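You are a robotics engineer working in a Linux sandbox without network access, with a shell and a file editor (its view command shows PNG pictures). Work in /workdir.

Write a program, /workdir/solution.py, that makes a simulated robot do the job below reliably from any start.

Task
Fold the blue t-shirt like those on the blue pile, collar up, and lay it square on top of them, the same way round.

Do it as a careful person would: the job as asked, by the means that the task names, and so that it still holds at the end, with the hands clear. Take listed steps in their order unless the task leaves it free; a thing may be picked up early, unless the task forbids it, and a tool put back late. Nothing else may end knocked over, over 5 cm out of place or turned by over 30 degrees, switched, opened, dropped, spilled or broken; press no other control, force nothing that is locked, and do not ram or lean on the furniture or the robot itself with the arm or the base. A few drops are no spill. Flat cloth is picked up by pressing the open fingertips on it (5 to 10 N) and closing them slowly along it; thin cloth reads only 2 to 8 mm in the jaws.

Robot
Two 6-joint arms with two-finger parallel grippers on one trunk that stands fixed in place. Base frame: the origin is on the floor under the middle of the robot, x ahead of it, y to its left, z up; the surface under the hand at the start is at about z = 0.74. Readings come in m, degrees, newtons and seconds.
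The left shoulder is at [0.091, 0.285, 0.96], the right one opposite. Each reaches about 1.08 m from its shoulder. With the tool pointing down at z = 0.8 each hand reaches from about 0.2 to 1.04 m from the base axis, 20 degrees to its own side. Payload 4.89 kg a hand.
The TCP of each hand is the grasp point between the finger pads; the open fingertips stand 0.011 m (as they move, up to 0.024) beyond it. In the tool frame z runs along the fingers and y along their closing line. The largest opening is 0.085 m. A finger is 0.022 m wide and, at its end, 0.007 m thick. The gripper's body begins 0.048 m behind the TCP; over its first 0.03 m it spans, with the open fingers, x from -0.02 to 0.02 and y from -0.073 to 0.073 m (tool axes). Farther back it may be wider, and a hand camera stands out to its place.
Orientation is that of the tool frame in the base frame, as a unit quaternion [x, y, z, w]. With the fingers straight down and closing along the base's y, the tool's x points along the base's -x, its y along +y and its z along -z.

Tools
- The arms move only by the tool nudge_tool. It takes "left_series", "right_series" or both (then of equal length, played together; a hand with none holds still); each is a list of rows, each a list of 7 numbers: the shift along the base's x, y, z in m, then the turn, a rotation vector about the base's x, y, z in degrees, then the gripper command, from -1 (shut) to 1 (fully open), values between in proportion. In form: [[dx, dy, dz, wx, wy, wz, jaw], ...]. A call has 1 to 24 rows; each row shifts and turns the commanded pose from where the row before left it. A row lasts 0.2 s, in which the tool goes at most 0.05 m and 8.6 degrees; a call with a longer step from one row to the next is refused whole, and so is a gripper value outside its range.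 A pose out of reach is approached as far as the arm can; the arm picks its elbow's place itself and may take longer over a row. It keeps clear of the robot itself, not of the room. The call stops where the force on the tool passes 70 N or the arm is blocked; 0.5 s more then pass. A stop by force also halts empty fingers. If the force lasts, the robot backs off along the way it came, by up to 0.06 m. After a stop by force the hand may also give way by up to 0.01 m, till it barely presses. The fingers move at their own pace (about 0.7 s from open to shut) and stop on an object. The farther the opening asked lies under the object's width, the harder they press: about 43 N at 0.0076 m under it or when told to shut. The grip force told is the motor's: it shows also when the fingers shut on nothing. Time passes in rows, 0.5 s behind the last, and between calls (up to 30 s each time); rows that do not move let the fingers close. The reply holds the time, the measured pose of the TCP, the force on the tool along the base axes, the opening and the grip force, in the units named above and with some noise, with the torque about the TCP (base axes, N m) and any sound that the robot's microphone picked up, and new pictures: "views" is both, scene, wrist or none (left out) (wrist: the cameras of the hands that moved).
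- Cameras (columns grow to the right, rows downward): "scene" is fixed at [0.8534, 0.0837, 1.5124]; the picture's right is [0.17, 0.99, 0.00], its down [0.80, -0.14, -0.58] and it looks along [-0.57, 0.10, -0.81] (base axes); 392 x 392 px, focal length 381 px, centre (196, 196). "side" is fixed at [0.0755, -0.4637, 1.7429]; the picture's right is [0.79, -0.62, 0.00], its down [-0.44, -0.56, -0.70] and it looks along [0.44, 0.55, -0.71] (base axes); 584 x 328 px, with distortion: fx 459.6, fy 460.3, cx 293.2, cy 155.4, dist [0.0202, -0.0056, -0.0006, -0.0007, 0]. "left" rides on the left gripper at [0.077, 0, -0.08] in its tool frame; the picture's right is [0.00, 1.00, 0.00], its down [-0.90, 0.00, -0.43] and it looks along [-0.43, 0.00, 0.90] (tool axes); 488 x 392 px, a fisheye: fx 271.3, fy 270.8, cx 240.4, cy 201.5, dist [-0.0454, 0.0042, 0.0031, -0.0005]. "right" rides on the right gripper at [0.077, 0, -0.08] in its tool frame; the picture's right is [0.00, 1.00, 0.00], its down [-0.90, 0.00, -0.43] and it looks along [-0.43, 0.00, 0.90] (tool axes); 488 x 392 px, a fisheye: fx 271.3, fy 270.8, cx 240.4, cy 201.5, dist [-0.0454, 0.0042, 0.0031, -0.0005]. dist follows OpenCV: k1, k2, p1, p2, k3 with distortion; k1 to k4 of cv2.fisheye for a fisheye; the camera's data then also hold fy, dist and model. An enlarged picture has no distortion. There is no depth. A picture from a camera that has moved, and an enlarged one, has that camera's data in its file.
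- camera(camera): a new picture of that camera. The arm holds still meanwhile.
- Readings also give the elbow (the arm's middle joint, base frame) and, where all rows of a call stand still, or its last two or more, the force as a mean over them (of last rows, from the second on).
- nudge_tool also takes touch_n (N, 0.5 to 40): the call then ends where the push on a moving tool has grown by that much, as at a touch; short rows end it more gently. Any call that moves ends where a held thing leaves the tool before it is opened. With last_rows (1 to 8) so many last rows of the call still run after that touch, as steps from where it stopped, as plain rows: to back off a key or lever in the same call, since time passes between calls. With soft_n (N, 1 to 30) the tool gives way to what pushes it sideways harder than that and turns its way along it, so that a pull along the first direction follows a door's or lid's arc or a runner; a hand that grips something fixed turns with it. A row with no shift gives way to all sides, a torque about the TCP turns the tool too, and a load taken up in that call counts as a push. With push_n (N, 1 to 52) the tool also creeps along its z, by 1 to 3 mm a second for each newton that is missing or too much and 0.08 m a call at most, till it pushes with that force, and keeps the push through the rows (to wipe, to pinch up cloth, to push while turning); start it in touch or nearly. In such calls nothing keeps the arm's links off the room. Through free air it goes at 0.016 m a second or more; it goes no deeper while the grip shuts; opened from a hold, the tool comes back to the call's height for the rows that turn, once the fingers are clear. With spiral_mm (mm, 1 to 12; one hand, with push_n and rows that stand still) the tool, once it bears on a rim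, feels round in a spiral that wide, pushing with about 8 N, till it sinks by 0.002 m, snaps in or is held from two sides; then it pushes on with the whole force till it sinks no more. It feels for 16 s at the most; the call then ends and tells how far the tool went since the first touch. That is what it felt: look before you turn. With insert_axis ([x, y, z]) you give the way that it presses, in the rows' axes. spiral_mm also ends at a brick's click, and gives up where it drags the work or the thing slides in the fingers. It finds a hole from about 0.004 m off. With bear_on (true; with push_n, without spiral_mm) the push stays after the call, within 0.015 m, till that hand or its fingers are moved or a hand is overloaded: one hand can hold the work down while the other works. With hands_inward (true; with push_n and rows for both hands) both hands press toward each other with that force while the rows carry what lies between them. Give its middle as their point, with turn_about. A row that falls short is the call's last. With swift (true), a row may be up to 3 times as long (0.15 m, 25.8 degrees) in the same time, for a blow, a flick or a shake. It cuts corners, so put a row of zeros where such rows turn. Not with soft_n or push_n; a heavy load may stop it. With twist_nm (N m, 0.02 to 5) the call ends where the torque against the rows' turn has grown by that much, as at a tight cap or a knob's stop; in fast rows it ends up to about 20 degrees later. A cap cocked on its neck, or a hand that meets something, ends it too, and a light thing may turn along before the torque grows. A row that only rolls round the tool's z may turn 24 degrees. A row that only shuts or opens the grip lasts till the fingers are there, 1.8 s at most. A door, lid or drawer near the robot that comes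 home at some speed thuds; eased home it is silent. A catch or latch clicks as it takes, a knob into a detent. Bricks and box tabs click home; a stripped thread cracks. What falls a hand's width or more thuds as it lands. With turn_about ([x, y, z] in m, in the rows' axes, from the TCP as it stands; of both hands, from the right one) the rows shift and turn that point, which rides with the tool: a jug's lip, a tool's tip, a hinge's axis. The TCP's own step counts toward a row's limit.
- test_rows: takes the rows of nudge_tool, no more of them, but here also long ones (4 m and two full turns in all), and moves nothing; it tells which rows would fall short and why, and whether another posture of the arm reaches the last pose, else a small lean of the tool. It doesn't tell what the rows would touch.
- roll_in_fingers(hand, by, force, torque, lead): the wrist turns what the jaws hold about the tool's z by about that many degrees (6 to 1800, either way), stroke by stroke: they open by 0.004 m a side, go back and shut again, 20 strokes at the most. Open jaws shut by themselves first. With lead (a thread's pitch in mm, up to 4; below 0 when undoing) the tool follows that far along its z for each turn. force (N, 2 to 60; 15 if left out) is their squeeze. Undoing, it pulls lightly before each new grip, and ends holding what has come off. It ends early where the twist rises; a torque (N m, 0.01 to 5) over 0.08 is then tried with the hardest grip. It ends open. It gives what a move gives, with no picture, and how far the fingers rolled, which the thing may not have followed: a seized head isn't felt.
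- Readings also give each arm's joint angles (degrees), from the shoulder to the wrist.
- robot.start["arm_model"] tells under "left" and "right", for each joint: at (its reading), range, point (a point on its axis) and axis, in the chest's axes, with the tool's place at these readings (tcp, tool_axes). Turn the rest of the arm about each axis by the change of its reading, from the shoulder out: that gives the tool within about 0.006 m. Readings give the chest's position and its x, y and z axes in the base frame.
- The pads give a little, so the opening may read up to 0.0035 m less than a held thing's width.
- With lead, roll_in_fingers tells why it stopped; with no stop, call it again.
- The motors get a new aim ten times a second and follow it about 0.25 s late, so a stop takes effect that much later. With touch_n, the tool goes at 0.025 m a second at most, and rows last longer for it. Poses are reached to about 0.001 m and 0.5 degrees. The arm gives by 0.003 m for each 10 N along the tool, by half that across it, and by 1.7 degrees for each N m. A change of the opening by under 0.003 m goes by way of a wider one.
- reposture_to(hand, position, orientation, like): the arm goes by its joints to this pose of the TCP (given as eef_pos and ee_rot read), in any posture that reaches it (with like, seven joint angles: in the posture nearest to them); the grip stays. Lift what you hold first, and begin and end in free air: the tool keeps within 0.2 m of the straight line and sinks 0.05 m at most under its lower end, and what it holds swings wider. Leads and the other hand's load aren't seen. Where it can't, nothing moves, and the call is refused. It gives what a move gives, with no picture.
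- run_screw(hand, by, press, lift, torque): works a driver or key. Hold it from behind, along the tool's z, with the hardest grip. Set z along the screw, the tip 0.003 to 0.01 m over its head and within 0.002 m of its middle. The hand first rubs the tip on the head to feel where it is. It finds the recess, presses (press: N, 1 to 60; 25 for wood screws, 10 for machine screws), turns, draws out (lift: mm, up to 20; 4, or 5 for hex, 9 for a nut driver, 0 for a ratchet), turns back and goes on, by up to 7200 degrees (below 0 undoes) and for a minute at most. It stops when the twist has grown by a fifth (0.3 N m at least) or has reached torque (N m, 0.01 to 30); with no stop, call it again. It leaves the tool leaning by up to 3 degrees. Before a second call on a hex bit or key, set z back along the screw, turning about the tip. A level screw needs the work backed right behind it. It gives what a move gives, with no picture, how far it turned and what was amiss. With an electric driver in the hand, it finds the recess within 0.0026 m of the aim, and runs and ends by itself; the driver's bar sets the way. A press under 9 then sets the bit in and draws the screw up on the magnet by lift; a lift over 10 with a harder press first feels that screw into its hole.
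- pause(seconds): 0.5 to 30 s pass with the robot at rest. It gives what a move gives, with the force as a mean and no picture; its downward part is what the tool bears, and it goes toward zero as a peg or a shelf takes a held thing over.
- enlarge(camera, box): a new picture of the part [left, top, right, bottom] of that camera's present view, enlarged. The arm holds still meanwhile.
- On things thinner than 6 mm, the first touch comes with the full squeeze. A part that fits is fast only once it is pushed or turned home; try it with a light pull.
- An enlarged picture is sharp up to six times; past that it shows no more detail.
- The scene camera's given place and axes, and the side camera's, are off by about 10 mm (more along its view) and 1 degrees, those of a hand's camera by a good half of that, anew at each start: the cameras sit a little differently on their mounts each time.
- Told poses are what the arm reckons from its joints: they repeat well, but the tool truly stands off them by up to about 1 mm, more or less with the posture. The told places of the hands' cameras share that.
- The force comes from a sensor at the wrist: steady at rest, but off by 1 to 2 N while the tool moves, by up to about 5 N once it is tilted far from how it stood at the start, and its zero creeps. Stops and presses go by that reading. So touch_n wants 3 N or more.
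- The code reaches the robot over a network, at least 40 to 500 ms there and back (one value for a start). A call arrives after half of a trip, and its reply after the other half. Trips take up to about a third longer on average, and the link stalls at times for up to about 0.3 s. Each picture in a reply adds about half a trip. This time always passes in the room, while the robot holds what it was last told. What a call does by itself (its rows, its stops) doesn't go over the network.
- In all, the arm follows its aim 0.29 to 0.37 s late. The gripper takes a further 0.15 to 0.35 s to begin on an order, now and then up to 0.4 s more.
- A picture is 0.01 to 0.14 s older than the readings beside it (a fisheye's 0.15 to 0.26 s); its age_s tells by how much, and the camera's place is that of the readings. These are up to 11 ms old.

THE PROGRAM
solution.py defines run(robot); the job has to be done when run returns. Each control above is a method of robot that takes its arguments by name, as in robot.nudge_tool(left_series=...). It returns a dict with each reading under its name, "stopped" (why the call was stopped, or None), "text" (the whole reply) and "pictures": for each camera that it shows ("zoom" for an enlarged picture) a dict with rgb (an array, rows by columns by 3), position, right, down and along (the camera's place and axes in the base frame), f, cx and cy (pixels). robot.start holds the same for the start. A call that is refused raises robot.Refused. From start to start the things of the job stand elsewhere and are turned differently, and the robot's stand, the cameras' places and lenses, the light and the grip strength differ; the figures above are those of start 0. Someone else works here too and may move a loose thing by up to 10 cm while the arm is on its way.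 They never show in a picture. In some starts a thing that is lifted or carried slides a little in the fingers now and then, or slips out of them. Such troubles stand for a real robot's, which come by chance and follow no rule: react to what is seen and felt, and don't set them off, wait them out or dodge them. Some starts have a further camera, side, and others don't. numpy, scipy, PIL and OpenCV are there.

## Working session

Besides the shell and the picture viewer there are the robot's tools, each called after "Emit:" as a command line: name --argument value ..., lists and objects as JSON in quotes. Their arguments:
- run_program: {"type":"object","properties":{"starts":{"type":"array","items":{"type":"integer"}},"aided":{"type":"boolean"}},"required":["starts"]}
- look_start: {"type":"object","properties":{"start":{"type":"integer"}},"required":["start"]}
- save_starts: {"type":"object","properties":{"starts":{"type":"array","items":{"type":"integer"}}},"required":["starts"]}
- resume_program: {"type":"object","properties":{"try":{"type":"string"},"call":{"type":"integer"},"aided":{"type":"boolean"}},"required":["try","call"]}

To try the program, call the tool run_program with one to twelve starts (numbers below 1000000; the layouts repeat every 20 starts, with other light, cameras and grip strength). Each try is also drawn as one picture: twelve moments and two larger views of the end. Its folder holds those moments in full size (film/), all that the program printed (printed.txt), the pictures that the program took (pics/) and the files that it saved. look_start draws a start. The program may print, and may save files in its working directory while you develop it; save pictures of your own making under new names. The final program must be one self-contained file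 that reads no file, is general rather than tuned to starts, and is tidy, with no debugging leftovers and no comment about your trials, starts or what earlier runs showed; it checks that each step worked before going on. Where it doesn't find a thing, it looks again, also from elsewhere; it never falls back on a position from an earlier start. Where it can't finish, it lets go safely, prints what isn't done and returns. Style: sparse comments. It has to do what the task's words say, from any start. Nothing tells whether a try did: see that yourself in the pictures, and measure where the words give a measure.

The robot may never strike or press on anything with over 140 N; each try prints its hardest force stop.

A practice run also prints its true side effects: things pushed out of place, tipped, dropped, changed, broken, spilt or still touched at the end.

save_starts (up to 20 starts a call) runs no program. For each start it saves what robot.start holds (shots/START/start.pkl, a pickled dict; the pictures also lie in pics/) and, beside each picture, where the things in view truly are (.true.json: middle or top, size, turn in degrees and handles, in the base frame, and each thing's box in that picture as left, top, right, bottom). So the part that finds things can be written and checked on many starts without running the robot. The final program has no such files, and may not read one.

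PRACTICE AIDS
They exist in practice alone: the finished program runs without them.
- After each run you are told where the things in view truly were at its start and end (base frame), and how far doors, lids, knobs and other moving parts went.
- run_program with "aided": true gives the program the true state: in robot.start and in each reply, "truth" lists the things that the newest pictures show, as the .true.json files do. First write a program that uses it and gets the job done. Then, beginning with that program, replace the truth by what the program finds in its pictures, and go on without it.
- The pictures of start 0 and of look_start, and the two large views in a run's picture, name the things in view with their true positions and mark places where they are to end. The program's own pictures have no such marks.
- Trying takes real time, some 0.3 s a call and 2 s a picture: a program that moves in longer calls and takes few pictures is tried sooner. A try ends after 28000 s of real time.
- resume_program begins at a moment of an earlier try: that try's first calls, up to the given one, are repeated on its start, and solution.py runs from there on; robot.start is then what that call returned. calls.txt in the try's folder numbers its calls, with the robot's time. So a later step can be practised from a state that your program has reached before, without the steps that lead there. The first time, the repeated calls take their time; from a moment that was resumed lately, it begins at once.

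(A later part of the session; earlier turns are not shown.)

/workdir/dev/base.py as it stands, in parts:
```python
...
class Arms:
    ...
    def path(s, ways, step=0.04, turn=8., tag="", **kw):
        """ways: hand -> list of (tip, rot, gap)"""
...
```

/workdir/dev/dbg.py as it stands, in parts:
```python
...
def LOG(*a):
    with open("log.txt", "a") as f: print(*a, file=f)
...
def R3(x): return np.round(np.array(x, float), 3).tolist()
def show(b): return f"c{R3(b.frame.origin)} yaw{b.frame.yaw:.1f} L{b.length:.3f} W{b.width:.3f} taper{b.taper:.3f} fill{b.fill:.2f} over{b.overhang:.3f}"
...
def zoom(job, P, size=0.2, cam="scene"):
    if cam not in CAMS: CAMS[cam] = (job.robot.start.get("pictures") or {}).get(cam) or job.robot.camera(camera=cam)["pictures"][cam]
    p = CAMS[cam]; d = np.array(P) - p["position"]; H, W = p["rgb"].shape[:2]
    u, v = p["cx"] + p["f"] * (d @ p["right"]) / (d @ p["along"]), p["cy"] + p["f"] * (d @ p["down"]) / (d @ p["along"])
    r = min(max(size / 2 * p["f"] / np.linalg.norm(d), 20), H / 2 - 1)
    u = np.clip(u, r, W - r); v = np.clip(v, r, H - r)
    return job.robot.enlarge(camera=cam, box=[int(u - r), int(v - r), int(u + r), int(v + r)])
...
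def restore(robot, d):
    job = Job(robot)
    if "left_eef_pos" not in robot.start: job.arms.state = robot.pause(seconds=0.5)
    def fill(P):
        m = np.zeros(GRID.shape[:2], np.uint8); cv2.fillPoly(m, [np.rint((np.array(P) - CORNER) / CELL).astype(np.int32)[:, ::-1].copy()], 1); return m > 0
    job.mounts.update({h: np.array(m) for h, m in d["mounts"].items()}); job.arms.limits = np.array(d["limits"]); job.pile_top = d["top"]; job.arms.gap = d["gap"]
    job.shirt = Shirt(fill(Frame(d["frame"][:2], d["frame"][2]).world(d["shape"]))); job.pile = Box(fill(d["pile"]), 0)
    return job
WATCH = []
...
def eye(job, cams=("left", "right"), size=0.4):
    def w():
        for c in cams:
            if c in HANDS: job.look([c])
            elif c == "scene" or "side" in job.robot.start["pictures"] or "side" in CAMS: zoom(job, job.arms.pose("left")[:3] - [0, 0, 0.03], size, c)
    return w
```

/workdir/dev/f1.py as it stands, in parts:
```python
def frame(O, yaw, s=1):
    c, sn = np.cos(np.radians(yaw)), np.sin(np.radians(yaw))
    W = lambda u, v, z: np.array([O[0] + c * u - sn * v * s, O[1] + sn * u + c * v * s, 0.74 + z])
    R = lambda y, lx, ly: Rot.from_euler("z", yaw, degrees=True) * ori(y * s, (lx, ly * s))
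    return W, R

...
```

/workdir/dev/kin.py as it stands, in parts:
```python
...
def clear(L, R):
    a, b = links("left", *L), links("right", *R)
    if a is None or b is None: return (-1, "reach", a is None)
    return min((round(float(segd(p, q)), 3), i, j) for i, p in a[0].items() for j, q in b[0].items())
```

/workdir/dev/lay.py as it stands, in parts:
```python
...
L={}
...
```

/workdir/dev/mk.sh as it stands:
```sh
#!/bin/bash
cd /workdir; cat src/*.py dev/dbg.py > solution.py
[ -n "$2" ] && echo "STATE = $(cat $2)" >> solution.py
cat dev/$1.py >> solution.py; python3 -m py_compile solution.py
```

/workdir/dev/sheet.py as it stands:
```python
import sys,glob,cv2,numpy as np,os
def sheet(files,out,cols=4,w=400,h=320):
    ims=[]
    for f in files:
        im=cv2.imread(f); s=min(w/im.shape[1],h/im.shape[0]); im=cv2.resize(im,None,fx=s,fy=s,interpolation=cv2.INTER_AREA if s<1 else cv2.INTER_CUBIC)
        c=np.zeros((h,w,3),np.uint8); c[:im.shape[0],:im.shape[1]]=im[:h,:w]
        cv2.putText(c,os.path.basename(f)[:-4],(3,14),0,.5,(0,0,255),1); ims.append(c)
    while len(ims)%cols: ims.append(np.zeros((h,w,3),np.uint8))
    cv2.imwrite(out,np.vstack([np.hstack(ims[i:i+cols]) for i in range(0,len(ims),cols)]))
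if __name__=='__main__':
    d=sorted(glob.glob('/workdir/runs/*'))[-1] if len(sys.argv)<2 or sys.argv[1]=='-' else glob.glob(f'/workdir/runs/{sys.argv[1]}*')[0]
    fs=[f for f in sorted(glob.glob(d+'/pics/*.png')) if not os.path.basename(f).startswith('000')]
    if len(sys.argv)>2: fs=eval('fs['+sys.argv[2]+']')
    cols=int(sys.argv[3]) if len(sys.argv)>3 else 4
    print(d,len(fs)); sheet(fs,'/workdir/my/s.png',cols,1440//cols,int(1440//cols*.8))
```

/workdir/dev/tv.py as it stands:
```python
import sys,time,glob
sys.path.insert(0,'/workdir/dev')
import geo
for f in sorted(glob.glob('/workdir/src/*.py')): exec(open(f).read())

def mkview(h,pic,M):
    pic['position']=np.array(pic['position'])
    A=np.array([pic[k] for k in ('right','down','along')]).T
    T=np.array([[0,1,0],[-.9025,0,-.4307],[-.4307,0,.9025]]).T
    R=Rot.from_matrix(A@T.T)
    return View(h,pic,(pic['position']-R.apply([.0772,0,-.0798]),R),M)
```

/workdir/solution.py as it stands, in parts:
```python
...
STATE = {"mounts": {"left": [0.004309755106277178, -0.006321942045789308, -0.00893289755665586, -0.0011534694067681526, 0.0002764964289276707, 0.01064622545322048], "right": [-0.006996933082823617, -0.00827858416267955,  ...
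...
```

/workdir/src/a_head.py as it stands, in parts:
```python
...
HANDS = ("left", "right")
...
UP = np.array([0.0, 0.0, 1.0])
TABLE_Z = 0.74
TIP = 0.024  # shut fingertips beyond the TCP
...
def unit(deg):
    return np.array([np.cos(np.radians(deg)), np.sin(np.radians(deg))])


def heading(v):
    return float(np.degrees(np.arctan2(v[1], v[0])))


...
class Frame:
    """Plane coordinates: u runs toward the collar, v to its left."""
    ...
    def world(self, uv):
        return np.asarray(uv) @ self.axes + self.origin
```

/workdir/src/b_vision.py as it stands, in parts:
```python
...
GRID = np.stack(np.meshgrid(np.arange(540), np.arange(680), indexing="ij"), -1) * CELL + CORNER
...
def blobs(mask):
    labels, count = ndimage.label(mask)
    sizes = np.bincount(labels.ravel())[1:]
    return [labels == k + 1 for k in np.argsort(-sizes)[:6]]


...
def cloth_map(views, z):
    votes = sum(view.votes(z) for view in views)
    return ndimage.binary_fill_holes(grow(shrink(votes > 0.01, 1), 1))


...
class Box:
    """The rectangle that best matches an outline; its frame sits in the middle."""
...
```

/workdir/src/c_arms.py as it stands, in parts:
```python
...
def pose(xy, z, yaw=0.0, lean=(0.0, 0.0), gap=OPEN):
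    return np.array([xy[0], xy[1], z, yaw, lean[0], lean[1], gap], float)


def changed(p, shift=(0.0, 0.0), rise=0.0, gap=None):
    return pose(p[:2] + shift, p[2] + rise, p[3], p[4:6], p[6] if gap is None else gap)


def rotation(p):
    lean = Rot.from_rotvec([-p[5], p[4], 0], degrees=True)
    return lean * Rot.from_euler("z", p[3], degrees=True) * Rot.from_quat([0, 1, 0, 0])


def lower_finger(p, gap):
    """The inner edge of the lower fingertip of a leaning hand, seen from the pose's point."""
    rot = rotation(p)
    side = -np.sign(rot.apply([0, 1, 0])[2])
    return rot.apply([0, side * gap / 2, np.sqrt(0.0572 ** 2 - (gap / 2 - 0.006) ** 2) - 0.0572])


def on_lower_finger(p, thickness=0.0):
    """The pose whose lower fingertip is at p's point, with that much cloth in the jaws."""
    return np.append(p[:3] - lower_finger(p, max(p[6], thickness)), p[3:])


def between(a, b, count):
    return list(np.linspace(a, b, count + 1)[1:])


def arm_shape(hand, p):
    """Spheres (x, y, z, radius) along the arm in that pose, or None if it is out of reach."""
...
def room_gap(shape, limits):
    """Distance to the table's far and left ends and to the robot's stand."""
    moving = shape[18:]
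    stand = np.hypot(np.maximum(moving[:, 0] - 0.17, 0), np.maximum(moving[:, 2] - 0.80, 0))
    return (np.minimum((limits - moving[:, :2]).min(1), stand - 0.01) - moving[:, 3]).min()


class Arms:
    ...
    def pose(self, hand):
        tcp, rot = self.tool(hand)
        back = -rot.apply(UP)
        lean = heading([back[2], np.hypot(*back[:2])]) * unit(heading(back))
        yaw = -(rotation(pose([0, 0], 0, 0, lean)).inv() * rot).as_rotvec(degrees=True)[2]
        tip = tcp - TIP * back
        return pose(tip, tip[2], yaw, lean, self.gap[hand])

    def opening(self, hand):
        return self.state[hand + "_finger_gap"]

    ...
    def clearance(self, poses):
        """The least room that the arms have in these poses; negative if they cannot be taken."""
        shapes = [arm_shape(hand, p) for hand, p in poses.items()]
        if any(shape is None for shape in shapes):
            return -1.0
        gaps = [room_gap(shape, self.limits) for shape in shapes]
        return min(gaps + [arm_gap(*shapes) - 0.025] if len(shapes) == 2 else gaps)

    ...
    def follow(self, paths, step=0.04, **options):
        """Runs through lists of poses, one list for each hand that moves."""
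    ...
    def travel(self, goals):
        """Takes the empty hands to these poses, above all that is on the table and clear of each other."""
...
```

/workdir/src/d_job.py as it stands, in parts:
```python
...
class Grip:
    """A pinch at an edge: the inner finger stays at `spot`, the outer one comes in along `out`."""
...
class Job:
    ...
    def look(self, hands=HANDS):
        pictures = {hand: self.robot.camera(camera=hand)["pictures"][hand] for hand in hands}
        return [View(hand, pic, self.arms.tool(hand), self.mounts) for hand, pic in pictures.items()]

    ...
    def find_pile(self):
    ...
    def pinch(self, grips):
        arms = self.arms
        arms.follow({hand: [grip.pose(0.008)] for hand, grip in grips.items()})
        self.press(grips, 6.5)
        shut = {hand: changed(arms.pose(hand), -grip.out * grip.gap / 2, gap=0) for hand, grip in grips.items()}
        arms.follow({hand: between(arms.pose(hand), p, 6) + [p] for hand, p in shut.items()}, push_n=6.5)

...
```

```bash
cd /workdir && python3 - <<'E'
s=open('src/c_arms.py').read()
s=s.replace('''def lower_finger(''','''def posed(tip, rot, gap):
    back = -rot.apply(UP)
    lean = heading([back[2], np.hypot(*back[:2])]) * unit(heading(back))
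    yaw = -(rotation(pose([0, 0], 0, 0, lean)).inv() * rot).as_rotvec(degrees=True)[2]
    return pose(tip, tip[2], yaw, lean, gap)


def lower_finger(''')
a=s.index("        back = -rot.apply(UP)\n        lean"); b=s.index("    def opening")
s=s[:a]+"        return posed(tcp + TIP * rot.apply(UP), rot, self.gap[hand])\n\n"+s[b:]
open('src/c_arms.py','w').write(s)
E
cat > dev/f2.py <<'E'

def side_pose(frame, u, v, z, splay, tilt, gap=0.0):
    rot = Rot.from_euler("yxz", [180 + splay, -tilt, frame.yaw], degrees=True)
    return posed([*frame.world([u, v]), z], rot, gap)

def both(frame, spec, way):
    return {h: [side_pose(frame, u, v, z, s * k, tilt, *g) for v, z, k, tilt, *g in way] for h, (u, s) in spec.items()}

def go(job, paths, step=0.02):
    LOG("clear", R3([job.arms.clearance(dict(zip(paths, p))) for p in zip(*paths.values())]))
    job.arms.follow(paths, step)
E
cat > dev/t4.py <<'E'
exec(open('/workdir/dev/tv.py').read()); exec(open('/workdir/dev/f2.py').read())
class R: start={}
arms=Arms(R); arms.limits=np.array([.98,.69])
F=Frame([.583,.136],2)
print(side_pose(F,0,0,.8,10,0),side_pose(F,0,0,.8,0,30),side_pose(F,0,0,.8,20,-70))
for ur,ul,sr,sl in ((-.085,.07,-4,4),(-.085,.065,-6,6),(-.08,.06,-6,8),(-.075,.05,-10,18),(-.085,.065,-8,14)):
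    spec={'left':(ul,sl),'right':(ur,sr)}
    p=both(F,spec,[(.07,.745,1,2),(.05,.8,1,0),(0,.9,1,0),(0,.95,1,-20),(.1,.95,1,-40),(.25,.95,1,-60),(.39,.92,1,-70),(.32,.8,1,-70)])
    print(spec,np.round([1000*arms.clearance(dict(zip(p,q))) for q in zip(*p.values())]))
E
python3 dev/t4.py
```

```text
[0.583      0.136      0.8        2.         9.99390827 0.34899497
 0.        ] [ 0.583       0.136       0.8         2.         -1.0469849  29.98172481
  0.        ] [  0.583        0.136        0.8         16.07686248  28.03839257
 -65.50423453   0.        ]
{'left': (0.07, 4), 'right': (-0.085, -4)} [-20. -19. -15.  -5.   1.   3. -13.   7.]
{'left': (0.065, 6), 'right': (-0.085, -6)} [-6. -5. -2.  9. 10. 10.  5. 10.]
{'left': (0.06, 8), 'right': (-0.08, -6)} [-7. -5. -2.  4.  4.  4.  4.  4.]
{'left': (0.05, 18), 'right': (-0.075, -10)} [18. 18. 18. 18. 18. 18. 18. 18.]
{'left': (0.065, 14), 'right': (-0.085, -8)} [30. 30. 30. 30. 30. 30. 30. 30.]
```

```bash
cd /workdir && cat >> dev/f2.py <<'E'

def carry(job, packet, spec, depth, start):
    arms, F, P, top, W = job.arms, packet.frame, job.pile.frame, job.pile_top, packet.width
    r = W - depth
    go(job, both(F, spec, start))
    go(job, both(F, spec, [(-0.03, TABLE_Z + r + 0.05, 1, 0), (0.0, TABLE_Z + r + 0.08, 1, -30)]))
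    go(job, both(P, spec, [(-0.12, top + r + 0.05, 1, -60), (0.065, top + r + 0.04, 1, -65)]))
    go(job, both(P, spec, [(0.06, top + r, 1, -65), (0.03, top + r - 0.02, 1, -65)]))
    last = depth - W / 2
    go(job, both(P, spec, [(-0.01, top + 0.08, 1, -66), (last + 0.01, top + 0.05, 1, -70), (last, top + 0.028, 1, -74)]))
    now = {h: arms.pose(h) for h in HANDS}
    free = {h: on_lower_finger(changed(p, rise=-0.004, gap=0.04)) for h, p in now.items()}
    go(job, {h: between(now[h], free[h], 3) + [free[h]] for h in HANDS})
    go(job, {h: [changed(free[h], -0.08 * P.axes[1])] for h in HANDS}, 0.015)
    WATCH.clear()
    job.find_pile(); LOG("end", show(job.pile)); zoom(job, [*job.pile.frame.origin, 0.79], 0.35, "scene")
    arms.travel({"left": pose(P.world([0.05, -0.15]), top + 0.09, 0, (0, -50))}); job.look(["left"])

def begin(robot):
    job = restore(robot, STATE)
    m = cloth_map(job.look(), TABLE_Z + 0.012)
    packet = Box([b for b in blobs(m) if GRID[b][:, 1].mean() < 0.25][0], 0); LOG(show(packet))
    WATCH.append(eye(job, ("left", "right", "scene")))
    return job, packet
E
cat dev/f2.py > dev/e10.py; cat >> dev/e10.py <<'E'

def run(robot):
    job, packet = begin(robot); F = packet.frame; arms = job.arms
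    spec = {"left": (0.065, 9), "right": (-0.083, -8)}
    grips = {h: Grip(F.world([u, packet.width / 2]), F.axes[1], 0.045, 0, s, 0.012) for h, (u, s) in spec.items()}
    arms.travel({h: g.pose(0.07) for h, g in grips.items()})
    job.pinch(grips)
    carry(job, packet, spec, 0.045, [(0.035, 0.79, 1, 0), (0.0, 0.85, 1.1, 0)])
E
bash dev/mk.sh e10 runs/010_start0/s3.json
```

```text
(no output)
```

Emit:
resume_program --try "runs/010_start0" --call 37 --aided true

```text
start 0: the program crashed; ended at 130 s after 34 calls; force stops 0; side effects: kid tee is still touched; picture: runs/012_start0/film.png
truly, at the start (base frame, m): blue t-shirt middle [0.548, 0.139, 0.742], its own corners (two of the hem, then the upper outer ends) [[0.314, -0.024, 0.742], [0.319, 0.309, 0.742], [0.666, 0.39, 0.743], [0.659, -0.115, 0.743]], the middle of its top edge [0.751, 0.136, 0.742], 100% lying open; folded blue t-shirt middle [0.497, 0.495, 0.771], turned -88.0 degrees; folded blue t-shirt middle [0.507, 0.5, 0.75], turned -91.0 degrees; white order tray middle [0.5, -0.285, 0.76], turned -90.0 degrees
truly, at the end (base frame, m): blue t-shirt middle [0.481, 0.494, 0.803], its own corners (two of the hem, then the upper outer ends) [[0.572, 0.458, 0.791], [0.568, 0.489, 0.804], [0.512, 0.561, 0.794], [0.509, 0.509, 0.794]], the middle of its top edge [0.591, 0.525, 0.784], 20% lying open; folded blue t-shirt middle [0.497, 0.495, 0.771], turned -88.0 degrees; folded blue t-shirt middle [0.507, 0.5, 0.75], turned -91.0 degrees
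Traceback (most recent call last):
  File "solution.py", line 867, in run
    carry(job, packet, spec, 0.045, [(0.035, 0.79, 1, 0), (0.0, 0.85, 1.1, 0)])
    ~~~~~^^^^^^^^^^^^^^^^^^^^^^^^^^^^^^^^^^^^^^^^^^^^^^^^^^^^^^^^^^^^^^^^^^^^^^
  File "solution.py", line 845, in carry
    go(job, both(P, spec, [(-0.01, top + 0.08, 1, -66), (last + 0.01, top + 0.05, 1, -70), (last, top + 0.028, 1, -74)]))
    ~~^^^^^^^^^^^^^^^^^^^^^^^^^^^^^^^^^^^^^^^^^^^^^^^^^^^^^^^^^^^^^^^^^^^^^^^^^^^^^^^^^^^^^^^^^^^^^^^^^^^^^^^^^^^^^^^^^^^
  File "solution.py", line 835, in go
    job.arms.follow(paths, step)
    ~~~~~~~~~~~~~~~^^^^^^^^^^^^^
  File "solution.py", line 815, in follow
    _follow(self, paths, *a, **o)
    ~~~~~~~^^^^^^^^^^^^^^^^^^^^^^
  File "solution.py", line 495, in follow
    self.send({hand: r[first:first + 24] for hand, r in rows.items()}, **options)
    ~~~~~~~~~^^^^^^^^^^^^^^^^^^^^^^^^^^^^^^^^^^^^^^^^^^^^^^^^^^^^^^^^^^^^^^^^^^^^
  File "solution.py", line 774, in send
    try: _send(self, rows, **o)
         ~~~~~^^^^^^^^^^^^^^^^^
  File "solution.py", line 512, in send
    raise Stopped(self.state["stopped"])
<run_path>.Stopped: stopped in row 7 (right hand): the arm was blocked (forearm on something outside); the commanded pose is now the measured one
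```

```bash
cd /workdir; grep -v TRUTH runs/012_start0/log.txt | cut -c1-400; python3 dev/sheet.py - "8:" 6
```

```text
c[0.583, 0.136] yaw2.3 L0.224 W0.176 taper0.006 fill0.99 over0.007
[92.8|5] n13 l:[0.646, 0.21, 0.81][2, 9, 2] F0.2 g57.3/0 r:[0.498, 0.204, 0.811][2, -8, 1] F-1.0 g57.3/0 
[96.7|12] n2 l:[0.645, 0.21, 0.748][3, 9, 2] F0.8 g57.3/0 r:[0.498, 0.203, 0.749][2, -8, 2] F-1.0 g57.3/0 
[100.4|33] n5P l:[0.644, 0.209, 0.744][3, 9, 2] F2.9 g57.3/1 r:[0.498, 0.203, 0.743][2, -8, 2] F5.9 g57.7/2 
[102.5|43] n5P l:[0.644, 0.209, 0.743][3, 9, 2] F5.7 g57.3/1 r:[0.498, 0.203, 0.742][2, -8, 2] F6.8 g57.7/2 
[105.5|61] n7P l:[0.646, 0.182, 0.748][2, 9, 2] F6.8 g7.0/30 r:[0.5, 0.175, 0.748][2, -8, 2] F12.5 g7.0/30 
clear [0.017, 0.021]
[109.7|89] n7 l:[0.648, 0.138, 0.847][2, 10, 0] F0.0 g7.0/30 r:[0.5, 0.133, 0.844][2, -8, -1] F-1.7 g6.6/28 
clear [0.018, 0.018]
[114.5|114] n10 l:[0.648, 0.138, 0.952][4, 11, -29] F0.5 g6.6/28 r:[0.499, 0.132, 0.952][0, -7, -30] F-0.8 g6.6/29 
clear [0.018, 0.018]
[122.1|155] n23 l:[0.555, 0.562, 0.944][9, 14, -64] F-0.2 g6.6/28 r:[0.408, 0.555, 0.945][-2, -7, -65] F2.4 g6.6/28 
clear [0.018, 0.018]
[125.7|178] n4 l:[0.558, 0.527, 0.885][8, 14, -64] F-0.4 g6.6/28 r:[0.411, 0.521, 0.886][-2, -7, -65] F2.2 g6.6/28 
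clear [0.018, 0.018, 0.018]
[129.8|205] n7 l:[0.561, 0.459, 0.815][9, 16, -70] F-1.1 g6.6/28 r:[0.413, 0.453, 0.817][-4, -8, -72] F2.3 g6.6/28 stopped in row 7 (right hand): the arm was blocked (forearm on something outside); the commanded pose is now the measured one the right forearm leant on something, up to 34 N stops so far: 1 stopped in row 7 (right hand): the arm was blocked (forearm on something outside); the command
/workdir/runs/012_start0 16
```

View /workdir/my/s.png

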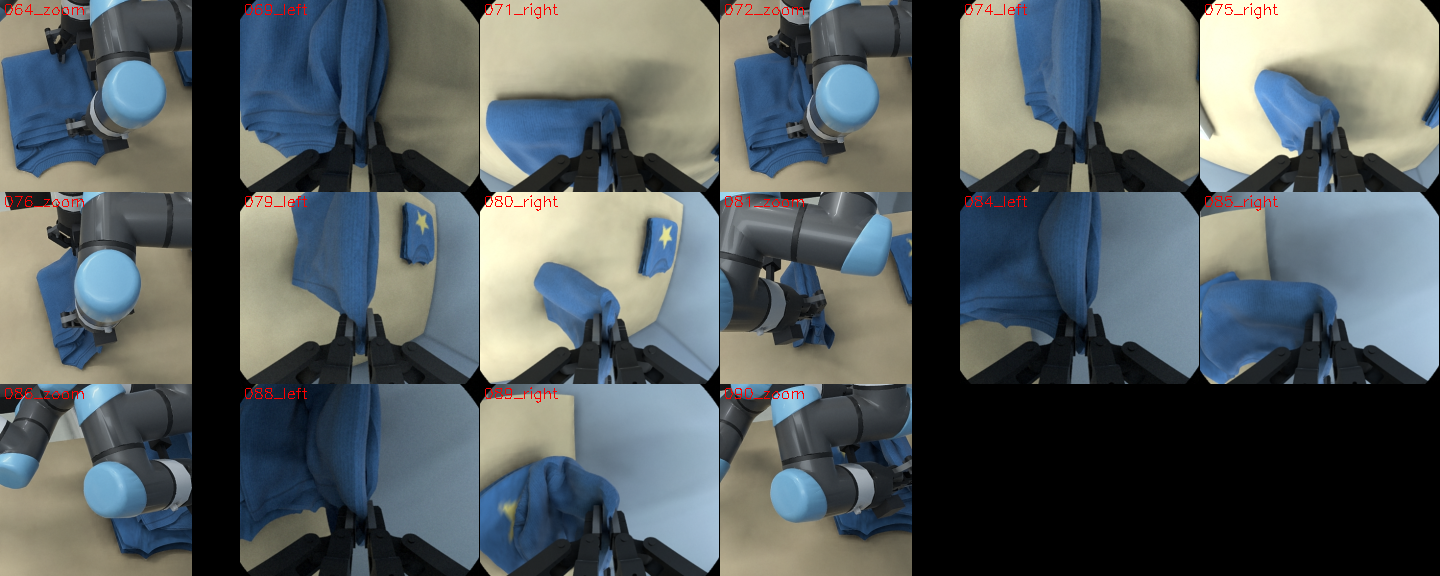

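```bash
cd /workdir && cat > dev/pick.py <<'E'
import sys,glob; sys.path.insert(0,'/workdir/dev')
from sheet import sheet
d=sorted(glob.glob('/workdir/runs/*'))[-1] if sys.argv[1]=='-' else glob.glob(f'/workdir/runs/{sys.argv[1]}*')[0]
sheet([glob.glob(f'{d}/pics/{int(n):03d}_*.png')[0] for n in sys.argv[2:]],'/workdir/my/s2.png',3,488,392)
E
python3 dev/pick.py - 69 71 74 75 79 80 85 89 90; python3 - <<'E'
exec(open('/workdir/dev/tv.py').read())
s=arm_shape('right',pose([.413,.453],.817,-4,(-8,-72))); print((s[:,2]-s[:,3]).reshape(-1,9).min(1), s[36:45:4])
E
```

```text
[0.9        0.91       1.04824147 0.76358683 0.76358683 0.75858683
 0.81319837 0.77300938 0.82337426 0.80501653] [[0.47790123 0.08175183 0.80358683 0.04      ]
 [0.42049922 0.12765674 0.80358683 0.04      ]
 [0.36309722 0.17356164 0.80358683 0.04      ]]
```

View /workdir/my/s2.png

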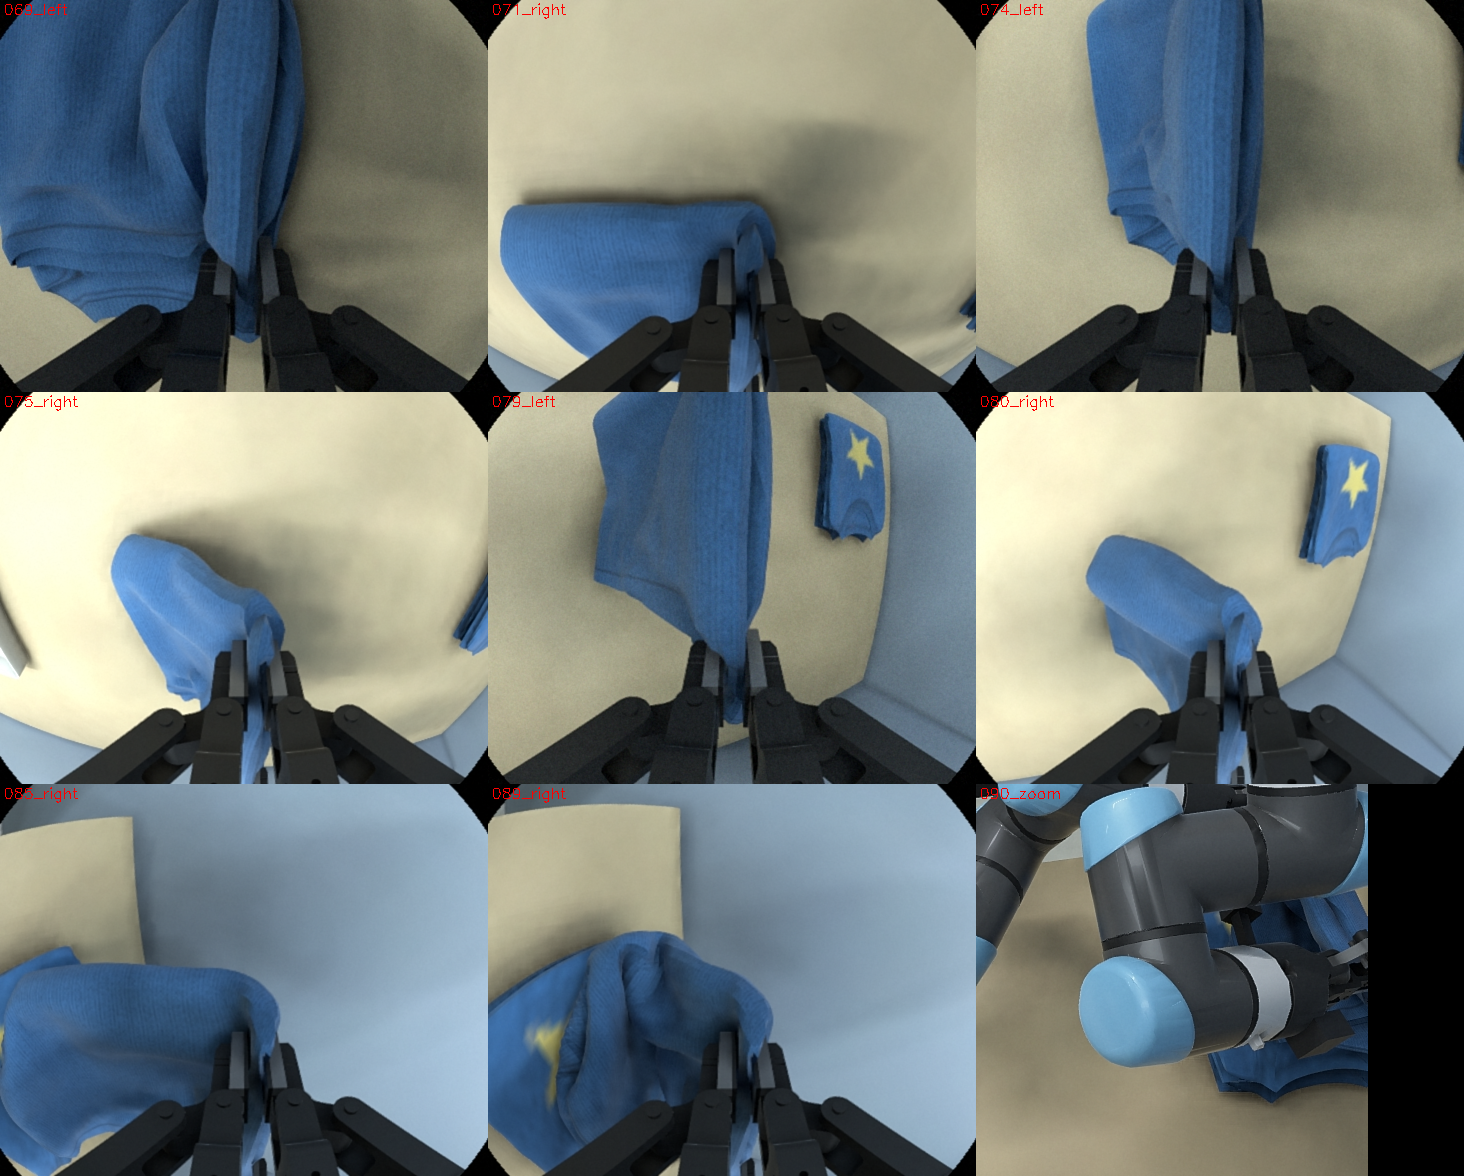

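```bash
cd /workdir && grep -n -e "114.5" -e "105.5" runs/012_start0/calls.txt; python3 - <<'E'
s=open('src/c_arms.py').read()
s=s.replace('''    """Distance to the table's far and left ends and to the robot's stand."""''','''    """Distance to the table, to its far and left ends and to the robot's stand."""''')
s=s.replace('''    return (np.minimum((limits - moving[:, :2]).min(1), stand - 0.01) - moving[:, 3]).min()''','''    wrist = shape[27:54, 2].min() - TABLE_Z - 0.072
    return min(wrist, (np.minimum((limits - moving[:, :2]).min(1), stand - 0.01) - moving[:, 3]).min())''')
open('src/c_arms.py','w').write(s)
E
cat > dev/t5.py <<'E'
exec(open('/workdir/dev/tv.py').read()); exec(open('/workdir/dev/f2.py').read())
from lay import L
class R: start={}
arms=Arms(R)
for n,l in L.items():
    F=Frame(l['pile'],l['pyaw']); arms.limits=np.array([l['tray'][0]+.48,.59 if l['tray'][1]<-.36 else .64 if l['tray'][1]<-.3 else .71 if n==1 else .69])
    def best(v,z,tilts):
        return max((round(arms.clearance({'right':side_pose(F,-.083,v,z,sr,t),'left':side_pose(F,.065,v,z,sl,t)}),3),t,sr,sl) for t in tilts for sr,sl in ((-8,9),(-8,20),(0,20),(-18,9),(8,28)))
    for v in np.arange(.14,0,-.01):
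        b=best(v,.925,(-40,-50,-60,-70,-80))
        if b[0]>0: break
    nom=[round(1000*arms.clearance({'right':side_pose(F,-.083,vv,z,-8,t),'left':side_pose(F,.065,vv,z,12,t)})) for vv,z,t in ((.09,.925,-65),(.04,.9,-62),(-.02,.85,-58),(-.06,.805,-55),(-.11,.81,-55))]
    print(n,'vmax %.2f'%v,b,'end',best(-.06,.805,(-55,)),best(-.11,.81,(-55,)),best(-.11,.81,(-45,)),nom)
E
python3 dev/t5.py
```

```text
51:51 105.5 s nudge_tool
59:59 114.5 s nudge_tool
0 vmax 0.13 (np.float64(0.021), -60, -18, 9) end (np.float64(0.041), -55, -8, 20) (np.float64(0.041), -55, -8, 20) (np.float64(0.041), -45, -8, 20) [24, 24, 24, 24, 24]
1 vmax 0.09 (np.float64(0.041), -60, -8, 20) end (np.float64(0.041), -55, -8, 20) (np.float64(0.041), -55, -8, 20) (np.float64(0.041), -45, -8, 20) [9, 24, 24, 24, 24]
2 vmax 0.13 (np.float64(0.004), -70, -8, 9) end (np.float64(0.031), -55, -8, 20) (np.float64(0.038), -55, -8, 20) (np.float64(0.041), -45, -8, 20) [21, 20, 24, 24, 24]
3 vmax 0.14 (np.float64(0.035), -80, -18, 9) end (np.float64(0.041), -55, -8, 20) (np.float64(0.041), -55, -8, 20) (np.float64(0.041), -45, -8, 20) [24, 24, 24, 24, 24]
4 vmax 0.14 (np.float64(0.034), -70, -18, 9) end (np.float64(0.041), -55, -8, 20) (np.float64(0.041), -55, -8, 20) (np.float64(0.041), -45, -8, 20) [24, 24, 24, 24, 24]
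5 vmax 0.14 (np.float64(0.024), -70, -18, 9) end (np.float64(0.041), -55, -8, 20) (np.float64(0.041), -55, -8, 20) (np.float64(0.041), -45, -8, 20) [24, 24, 24, 24, 24]
6 vmax 0.14 (np.float64(0.017), -80, 8, 28) end (np.float64(0.03), -55, -8, 20) (np.float64(0.031), -55, -8, 20) (np.float64(0.041), -45, -8, 20) [24, 24, 24, 24, 24]
7 vmax 0.14 (np.float64(0.013), -70, 8, 28) end (np.float64(0.041), -55, -8, 20) (np.float64(0.041), -55, -8, 20) (np.float64(0.041), -45, -8, 20) [8, 24, 24, 24, 24]
8 vmax 0.14 (np.float64(0.041), -70, -8, 20) end (np.float64(0.041), -55, -8, 20) (np.float64(0.041), -55, -8, 20) (np.float64(0.041), -45, -8, 20) [24, 24, 24, 24, 24]
9 vmax 0.14 (np.float64(0.02), -70, -18, 9) end (np.float64(0.041), -55, -8, 20) (np.float64(0.041), -55, -8, 20) (np.float64(0.041), -45, -8, 20) [24, 24, 24, 24, 24]
10 vmax 0.14 (np.float64(0.011), -80, -8, 9) end (np.float64(0.041), -55, -8, 20) (np.float64(0.041), -55, -8, 20) (np.float64(0.041), -45, -8, 20) [24, 24, 24, 24, 24]
11 vmax 0.14 (np.float64(0.005), -70, -8, 9) end (np.float64(0.041), -55, -8, 20) (np.float64(0.041), -55, -8, 20) (np.float64(0.041), -45, -8, 20) [24, 24, 24, 24, 24]
12 vmax 0.04 (np.float64(0.041), -70, -8, 20) end (np.float64(0.041), -55, -8, 20) (np.float64(0.041), -55, -8, 20) (np.float64(0.041), -45, -8, 20) [-1000, -2, 24, 24, 24]
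13 vmax 0.14 (np.float64(0.01), -80, -8, 9) end (np.float64(0.041), -55, -8, 20) (np.float64(0.041), -55, -8, 20) (np.float64(0.041), -45, -8, 20) [24, 24, 24, 24, 24]
14 vmax 0.14 (np.float64(0.038), -80, -8, 20) end (np.float64(0.041), -55, -8, 20) (np.float64(0.041), -55, -8, 20) (np.float64(0.041), -45, -8, 20) [24, 24, 24, 24, 24]
15 vmax 0.14 (np.float64(0.024), -70, 0, 20) end (np.float64(0.026), -55, -8, 20) (np.float64(0.031), -55, -8, 20) (np.float64(0.041), -45, -8, 20) [1, 12, 24, 24, 24]
16 vmax 0.13 (np.float64(0.01), -80, -8, 9) end (np.float64(0.041), -55, -8, 20) (np.float64(0.041), -55, -8, 20) (np.float64(0.041), -45, -8, 20) [24, 24, 24, 24, 24]
17 vmax 0.14 (np.float64(0.035), -80, -18, 9) end (np.float64(0.041), -55, -8, 20) (np.float64(0.041), -55, -8, 20) (np.float64(0.041), -45, -8, 20) [24, 24, 24, 24, 24]
18 vmax 0.14 (np.float64(0.034), -80, -8, 20) end (np.float64(0.028), -55, -8, 20) (np.float64(0.027), -55, -8, 20) (np.float64(0.041), -45, -8, 20) [11, 24, 24, 24, 24]
19 vmax 0.11 (np.float64(0.041), -70, -8, 20) end (np.float64(0.041), -55, -8, 20) (np.float64(0.041), -55, -8, 20) (np.float64(0.041), -45, -8, 20) [9, 24, 24, 24, 24]
```

```bash
cd /workdir && cat >> dev/f2.py <<'E'

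def finish(job):
    arms, P, top = job.arms, job.pile.frame, job.pile_top
    now = {h: arms.pose(h) for h in HANDS}
    free = {h: on_lower_finger(changed(p, rise=-0.003, gap=0.04)) for h, p in now.items()}
    go(job, {h: between(now[h], free[h], 3) + [free[h]] for h in HANDS})
    go(job, {h: [changed(free[h], -0.06 * P.axes[1], 0.004)] for h in HANDS}, 0.015)
    WATCH.clear()
    job.find_pile(); LOG("end", show(job.pile)); zoom(job, [*job.pile.frame.origin, 0.79], 0.35, "scene")
    arms.travel({"left": pose(P.world([0.05, -0.15]), top + 0.06, 0, (0, -60))}); job.look(["left"])
E
cat dev/f2.py > dev/e10.py; cat >> dev/e10.py <<'E'

def run(robot):
    job = restore(robot, STATE); arms = job.arms; arms.gap = {h: 0.0 for h in HANDS}
    P, top = job.pile.frame, 0.782
    WATCH.append(eye(job, ("left", "right")))
    spec = {"left": (0.068, 11), "right": (-0.083, -8)}
    go(job, both(P, spec, [(-0.12, top + .18, 1, -60), (0.095, top + .17, 1, -65)]), 0.03)
    go(job, both(P, spec, [(0.095, top + .148, 1, -65), (0.06, top + .14, 1, -65)]))
    go(job, both(P, spec, [(0.02, top + .125, 1, -62)]))
    go(job, both(P, spec, [(-0.02, top + .095, 1, -58)]))
    go(job, both(P, spec, [(-0.05, top + .055, 1, -56), (-0.062, top + .026, 1, -55)]))
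    finish(job)
E
bash dev/mk.sh e10 runs/010_start0/s3.json
```

```text
(no output)
```

Emit:
resume_program --try "runs/012_start0" --call 59 --aided true

```text
start 0: the program ran to its end; ended at 150 s after 27 calls; force stops 0; side effects: none; picture: runs/013_start0/film.png
truly, at the start (base frame, m): blue t-shirt middle [0.548, 0.139, 0.742], its own corners (two of the hem, then the upper outer ends) [[0.314, -0.024, 0.742], [0.319, 0.309, 0.742], [0.666, 0.39, 0.743], [0.659, -0.115, 0.743]], the middle of its top edge [0.751, 0.136, 0.742], 100% lying open; folded blue t-shirt middle [0.497, 0.495, 0.771], turned -88.0 degrees; folded blue t-shirt middle [0.507, 0.5, 0.75], turned -91.0 degrees; white order tray middle [0.5, -0.285, 0.76], turned -90.0 degrees
truly, at the end (base frame, m): blue t-shirt middle [0.483, 0.481, 0.797], its own corners (two of the hem, then the upper outer ends) [[0.575, 0.499, 0.784], [0.571, 0.456, 0.792], [0.516, 0.535, 0.809], [0.512, 0.523, 0.796]], the middle of its top edge [0.601, 0.5, 0.783], 26% lying open; folded blue t-shirt middle [0.497, 0.495, 0.771], turned -88.0 degrees; folded blue t-shirt middle [0.507, 0.5, 0.75], turned -91.0 degrees; white order tray middle [0.5, -0.285, 0.76], turned -90.0 degrees
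```

```bash
cd /workdir; grep -v TRUTH $(ls -d runs/* | tail -1)/log.txt | cut -c1-200; python3 dev/sheet.py - ":" 6
```

```text
clear [0.025, 0.025]
[119.8|151] n17 l:[0.558, 0.591, 0.951][10, 17, -63] F-0.3 g6.6/28 r:[0.407, 0.585, 0.951][-2, -7, -65] F1.4 g6.6/28 
clear [0.025, 0.025]
[122.8|170] n4 l:[0.56, 0.557, 0.922][10, 17, -63] F-0.1 g6.6/28 r:[0.409, 0.551, 0.923][-3, -7, -65] F2.4 g6.6/28 
clear [0.025]
[125.6|188] n3 l:[0.561, 0.518, 0.907][9, 16, -60] F0.0 g6.6/28 r:[0.41, 0.51, 0.907][-2, -7, -62] F1.6 g6.6/28 
clear [0.025]
[128.5|207] n3 l:[0.563, 0.478, 0.877][8, 16, -57] F-0.6 g6.6/28 r:[0.412, 0.471, 0.877][-2, -7, -58] F0.6 g6.6/28 
clear [0.025, 0.025]
[132.6|238] n5 l:[0.565, 0.437, 0.808][9, 16, -53] F-0.1 g6.6/28 r:[0.414, 0.429, 0.808][-2, -7, -55] F1.2 g6.6/28 
clear [0.025, 0.024, 0.024, 0.024]
[135.6|260] n4 l:[0.564, 0.449, 0.821][9, 16, -53] F0.5 g40.2/0 r:[0.414, 0.441, 0.82][-2, -7, -55] F0.8 g39.8/0 
clear [0.024]
[138.6|278] n4 l:[0.567, 0.39, 0.823][9, 16, -53] F0.6 g40.2/0 r:[0.417, 0.382, 0.825][-2, -7, -55] F0.6 g39.8/0 
[144.2|284] n17 l:[0.514, 0.484, 0.975][0, 18, -5] F-0.6 g85.0/0 r:[0.45, -0.181, 1.02][0, 0, 0] F-0.7 g85.0/0 
end c[0.494, 0.485] yaw4.2 L0.240 W0.197 taper0.006 fill0.98 over0.009
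[149.4|289] n11 l:[0.551, 0.347, 0.833][0, 0, -60] F0.3 g85.0/0 r:[0.45, -0.181, 1.02][0, 0, 0] F-0.9 g85.0/0 
/workdir/runs/013_start0 18
```

View /workdir/my/s.png

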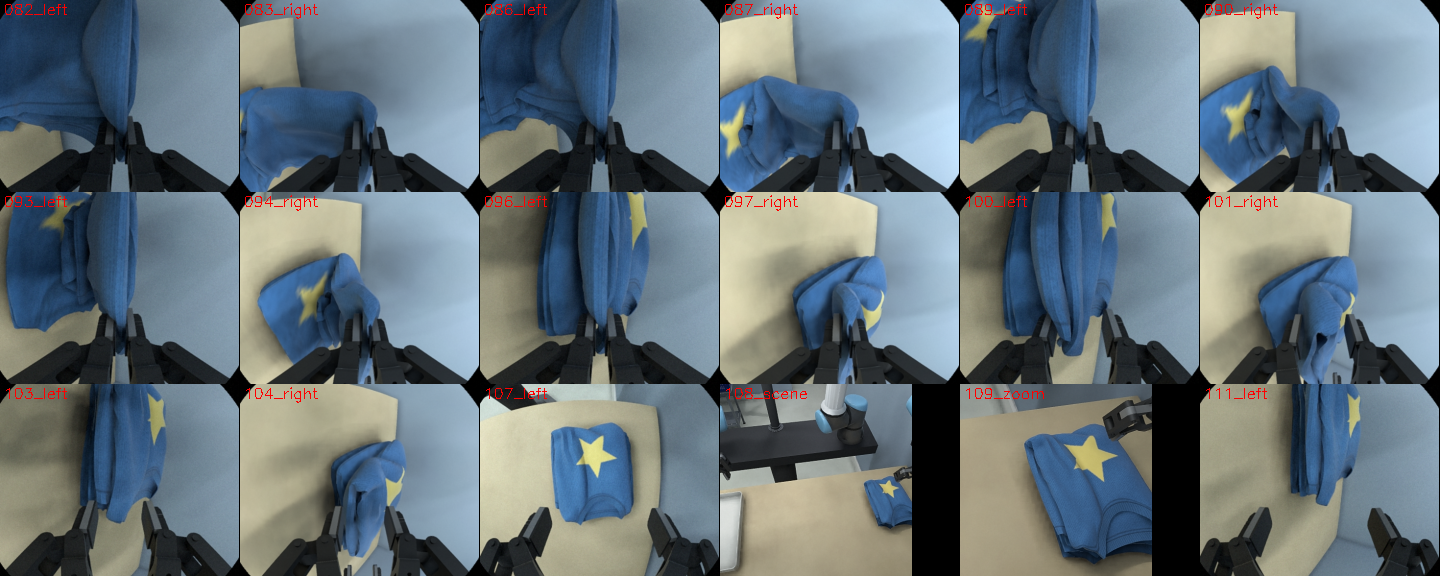

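```bash
cd /workdir && python3 dev/pick.py - 83 87 89 90 93 94 107 109 111
```

```text
(no output)
```

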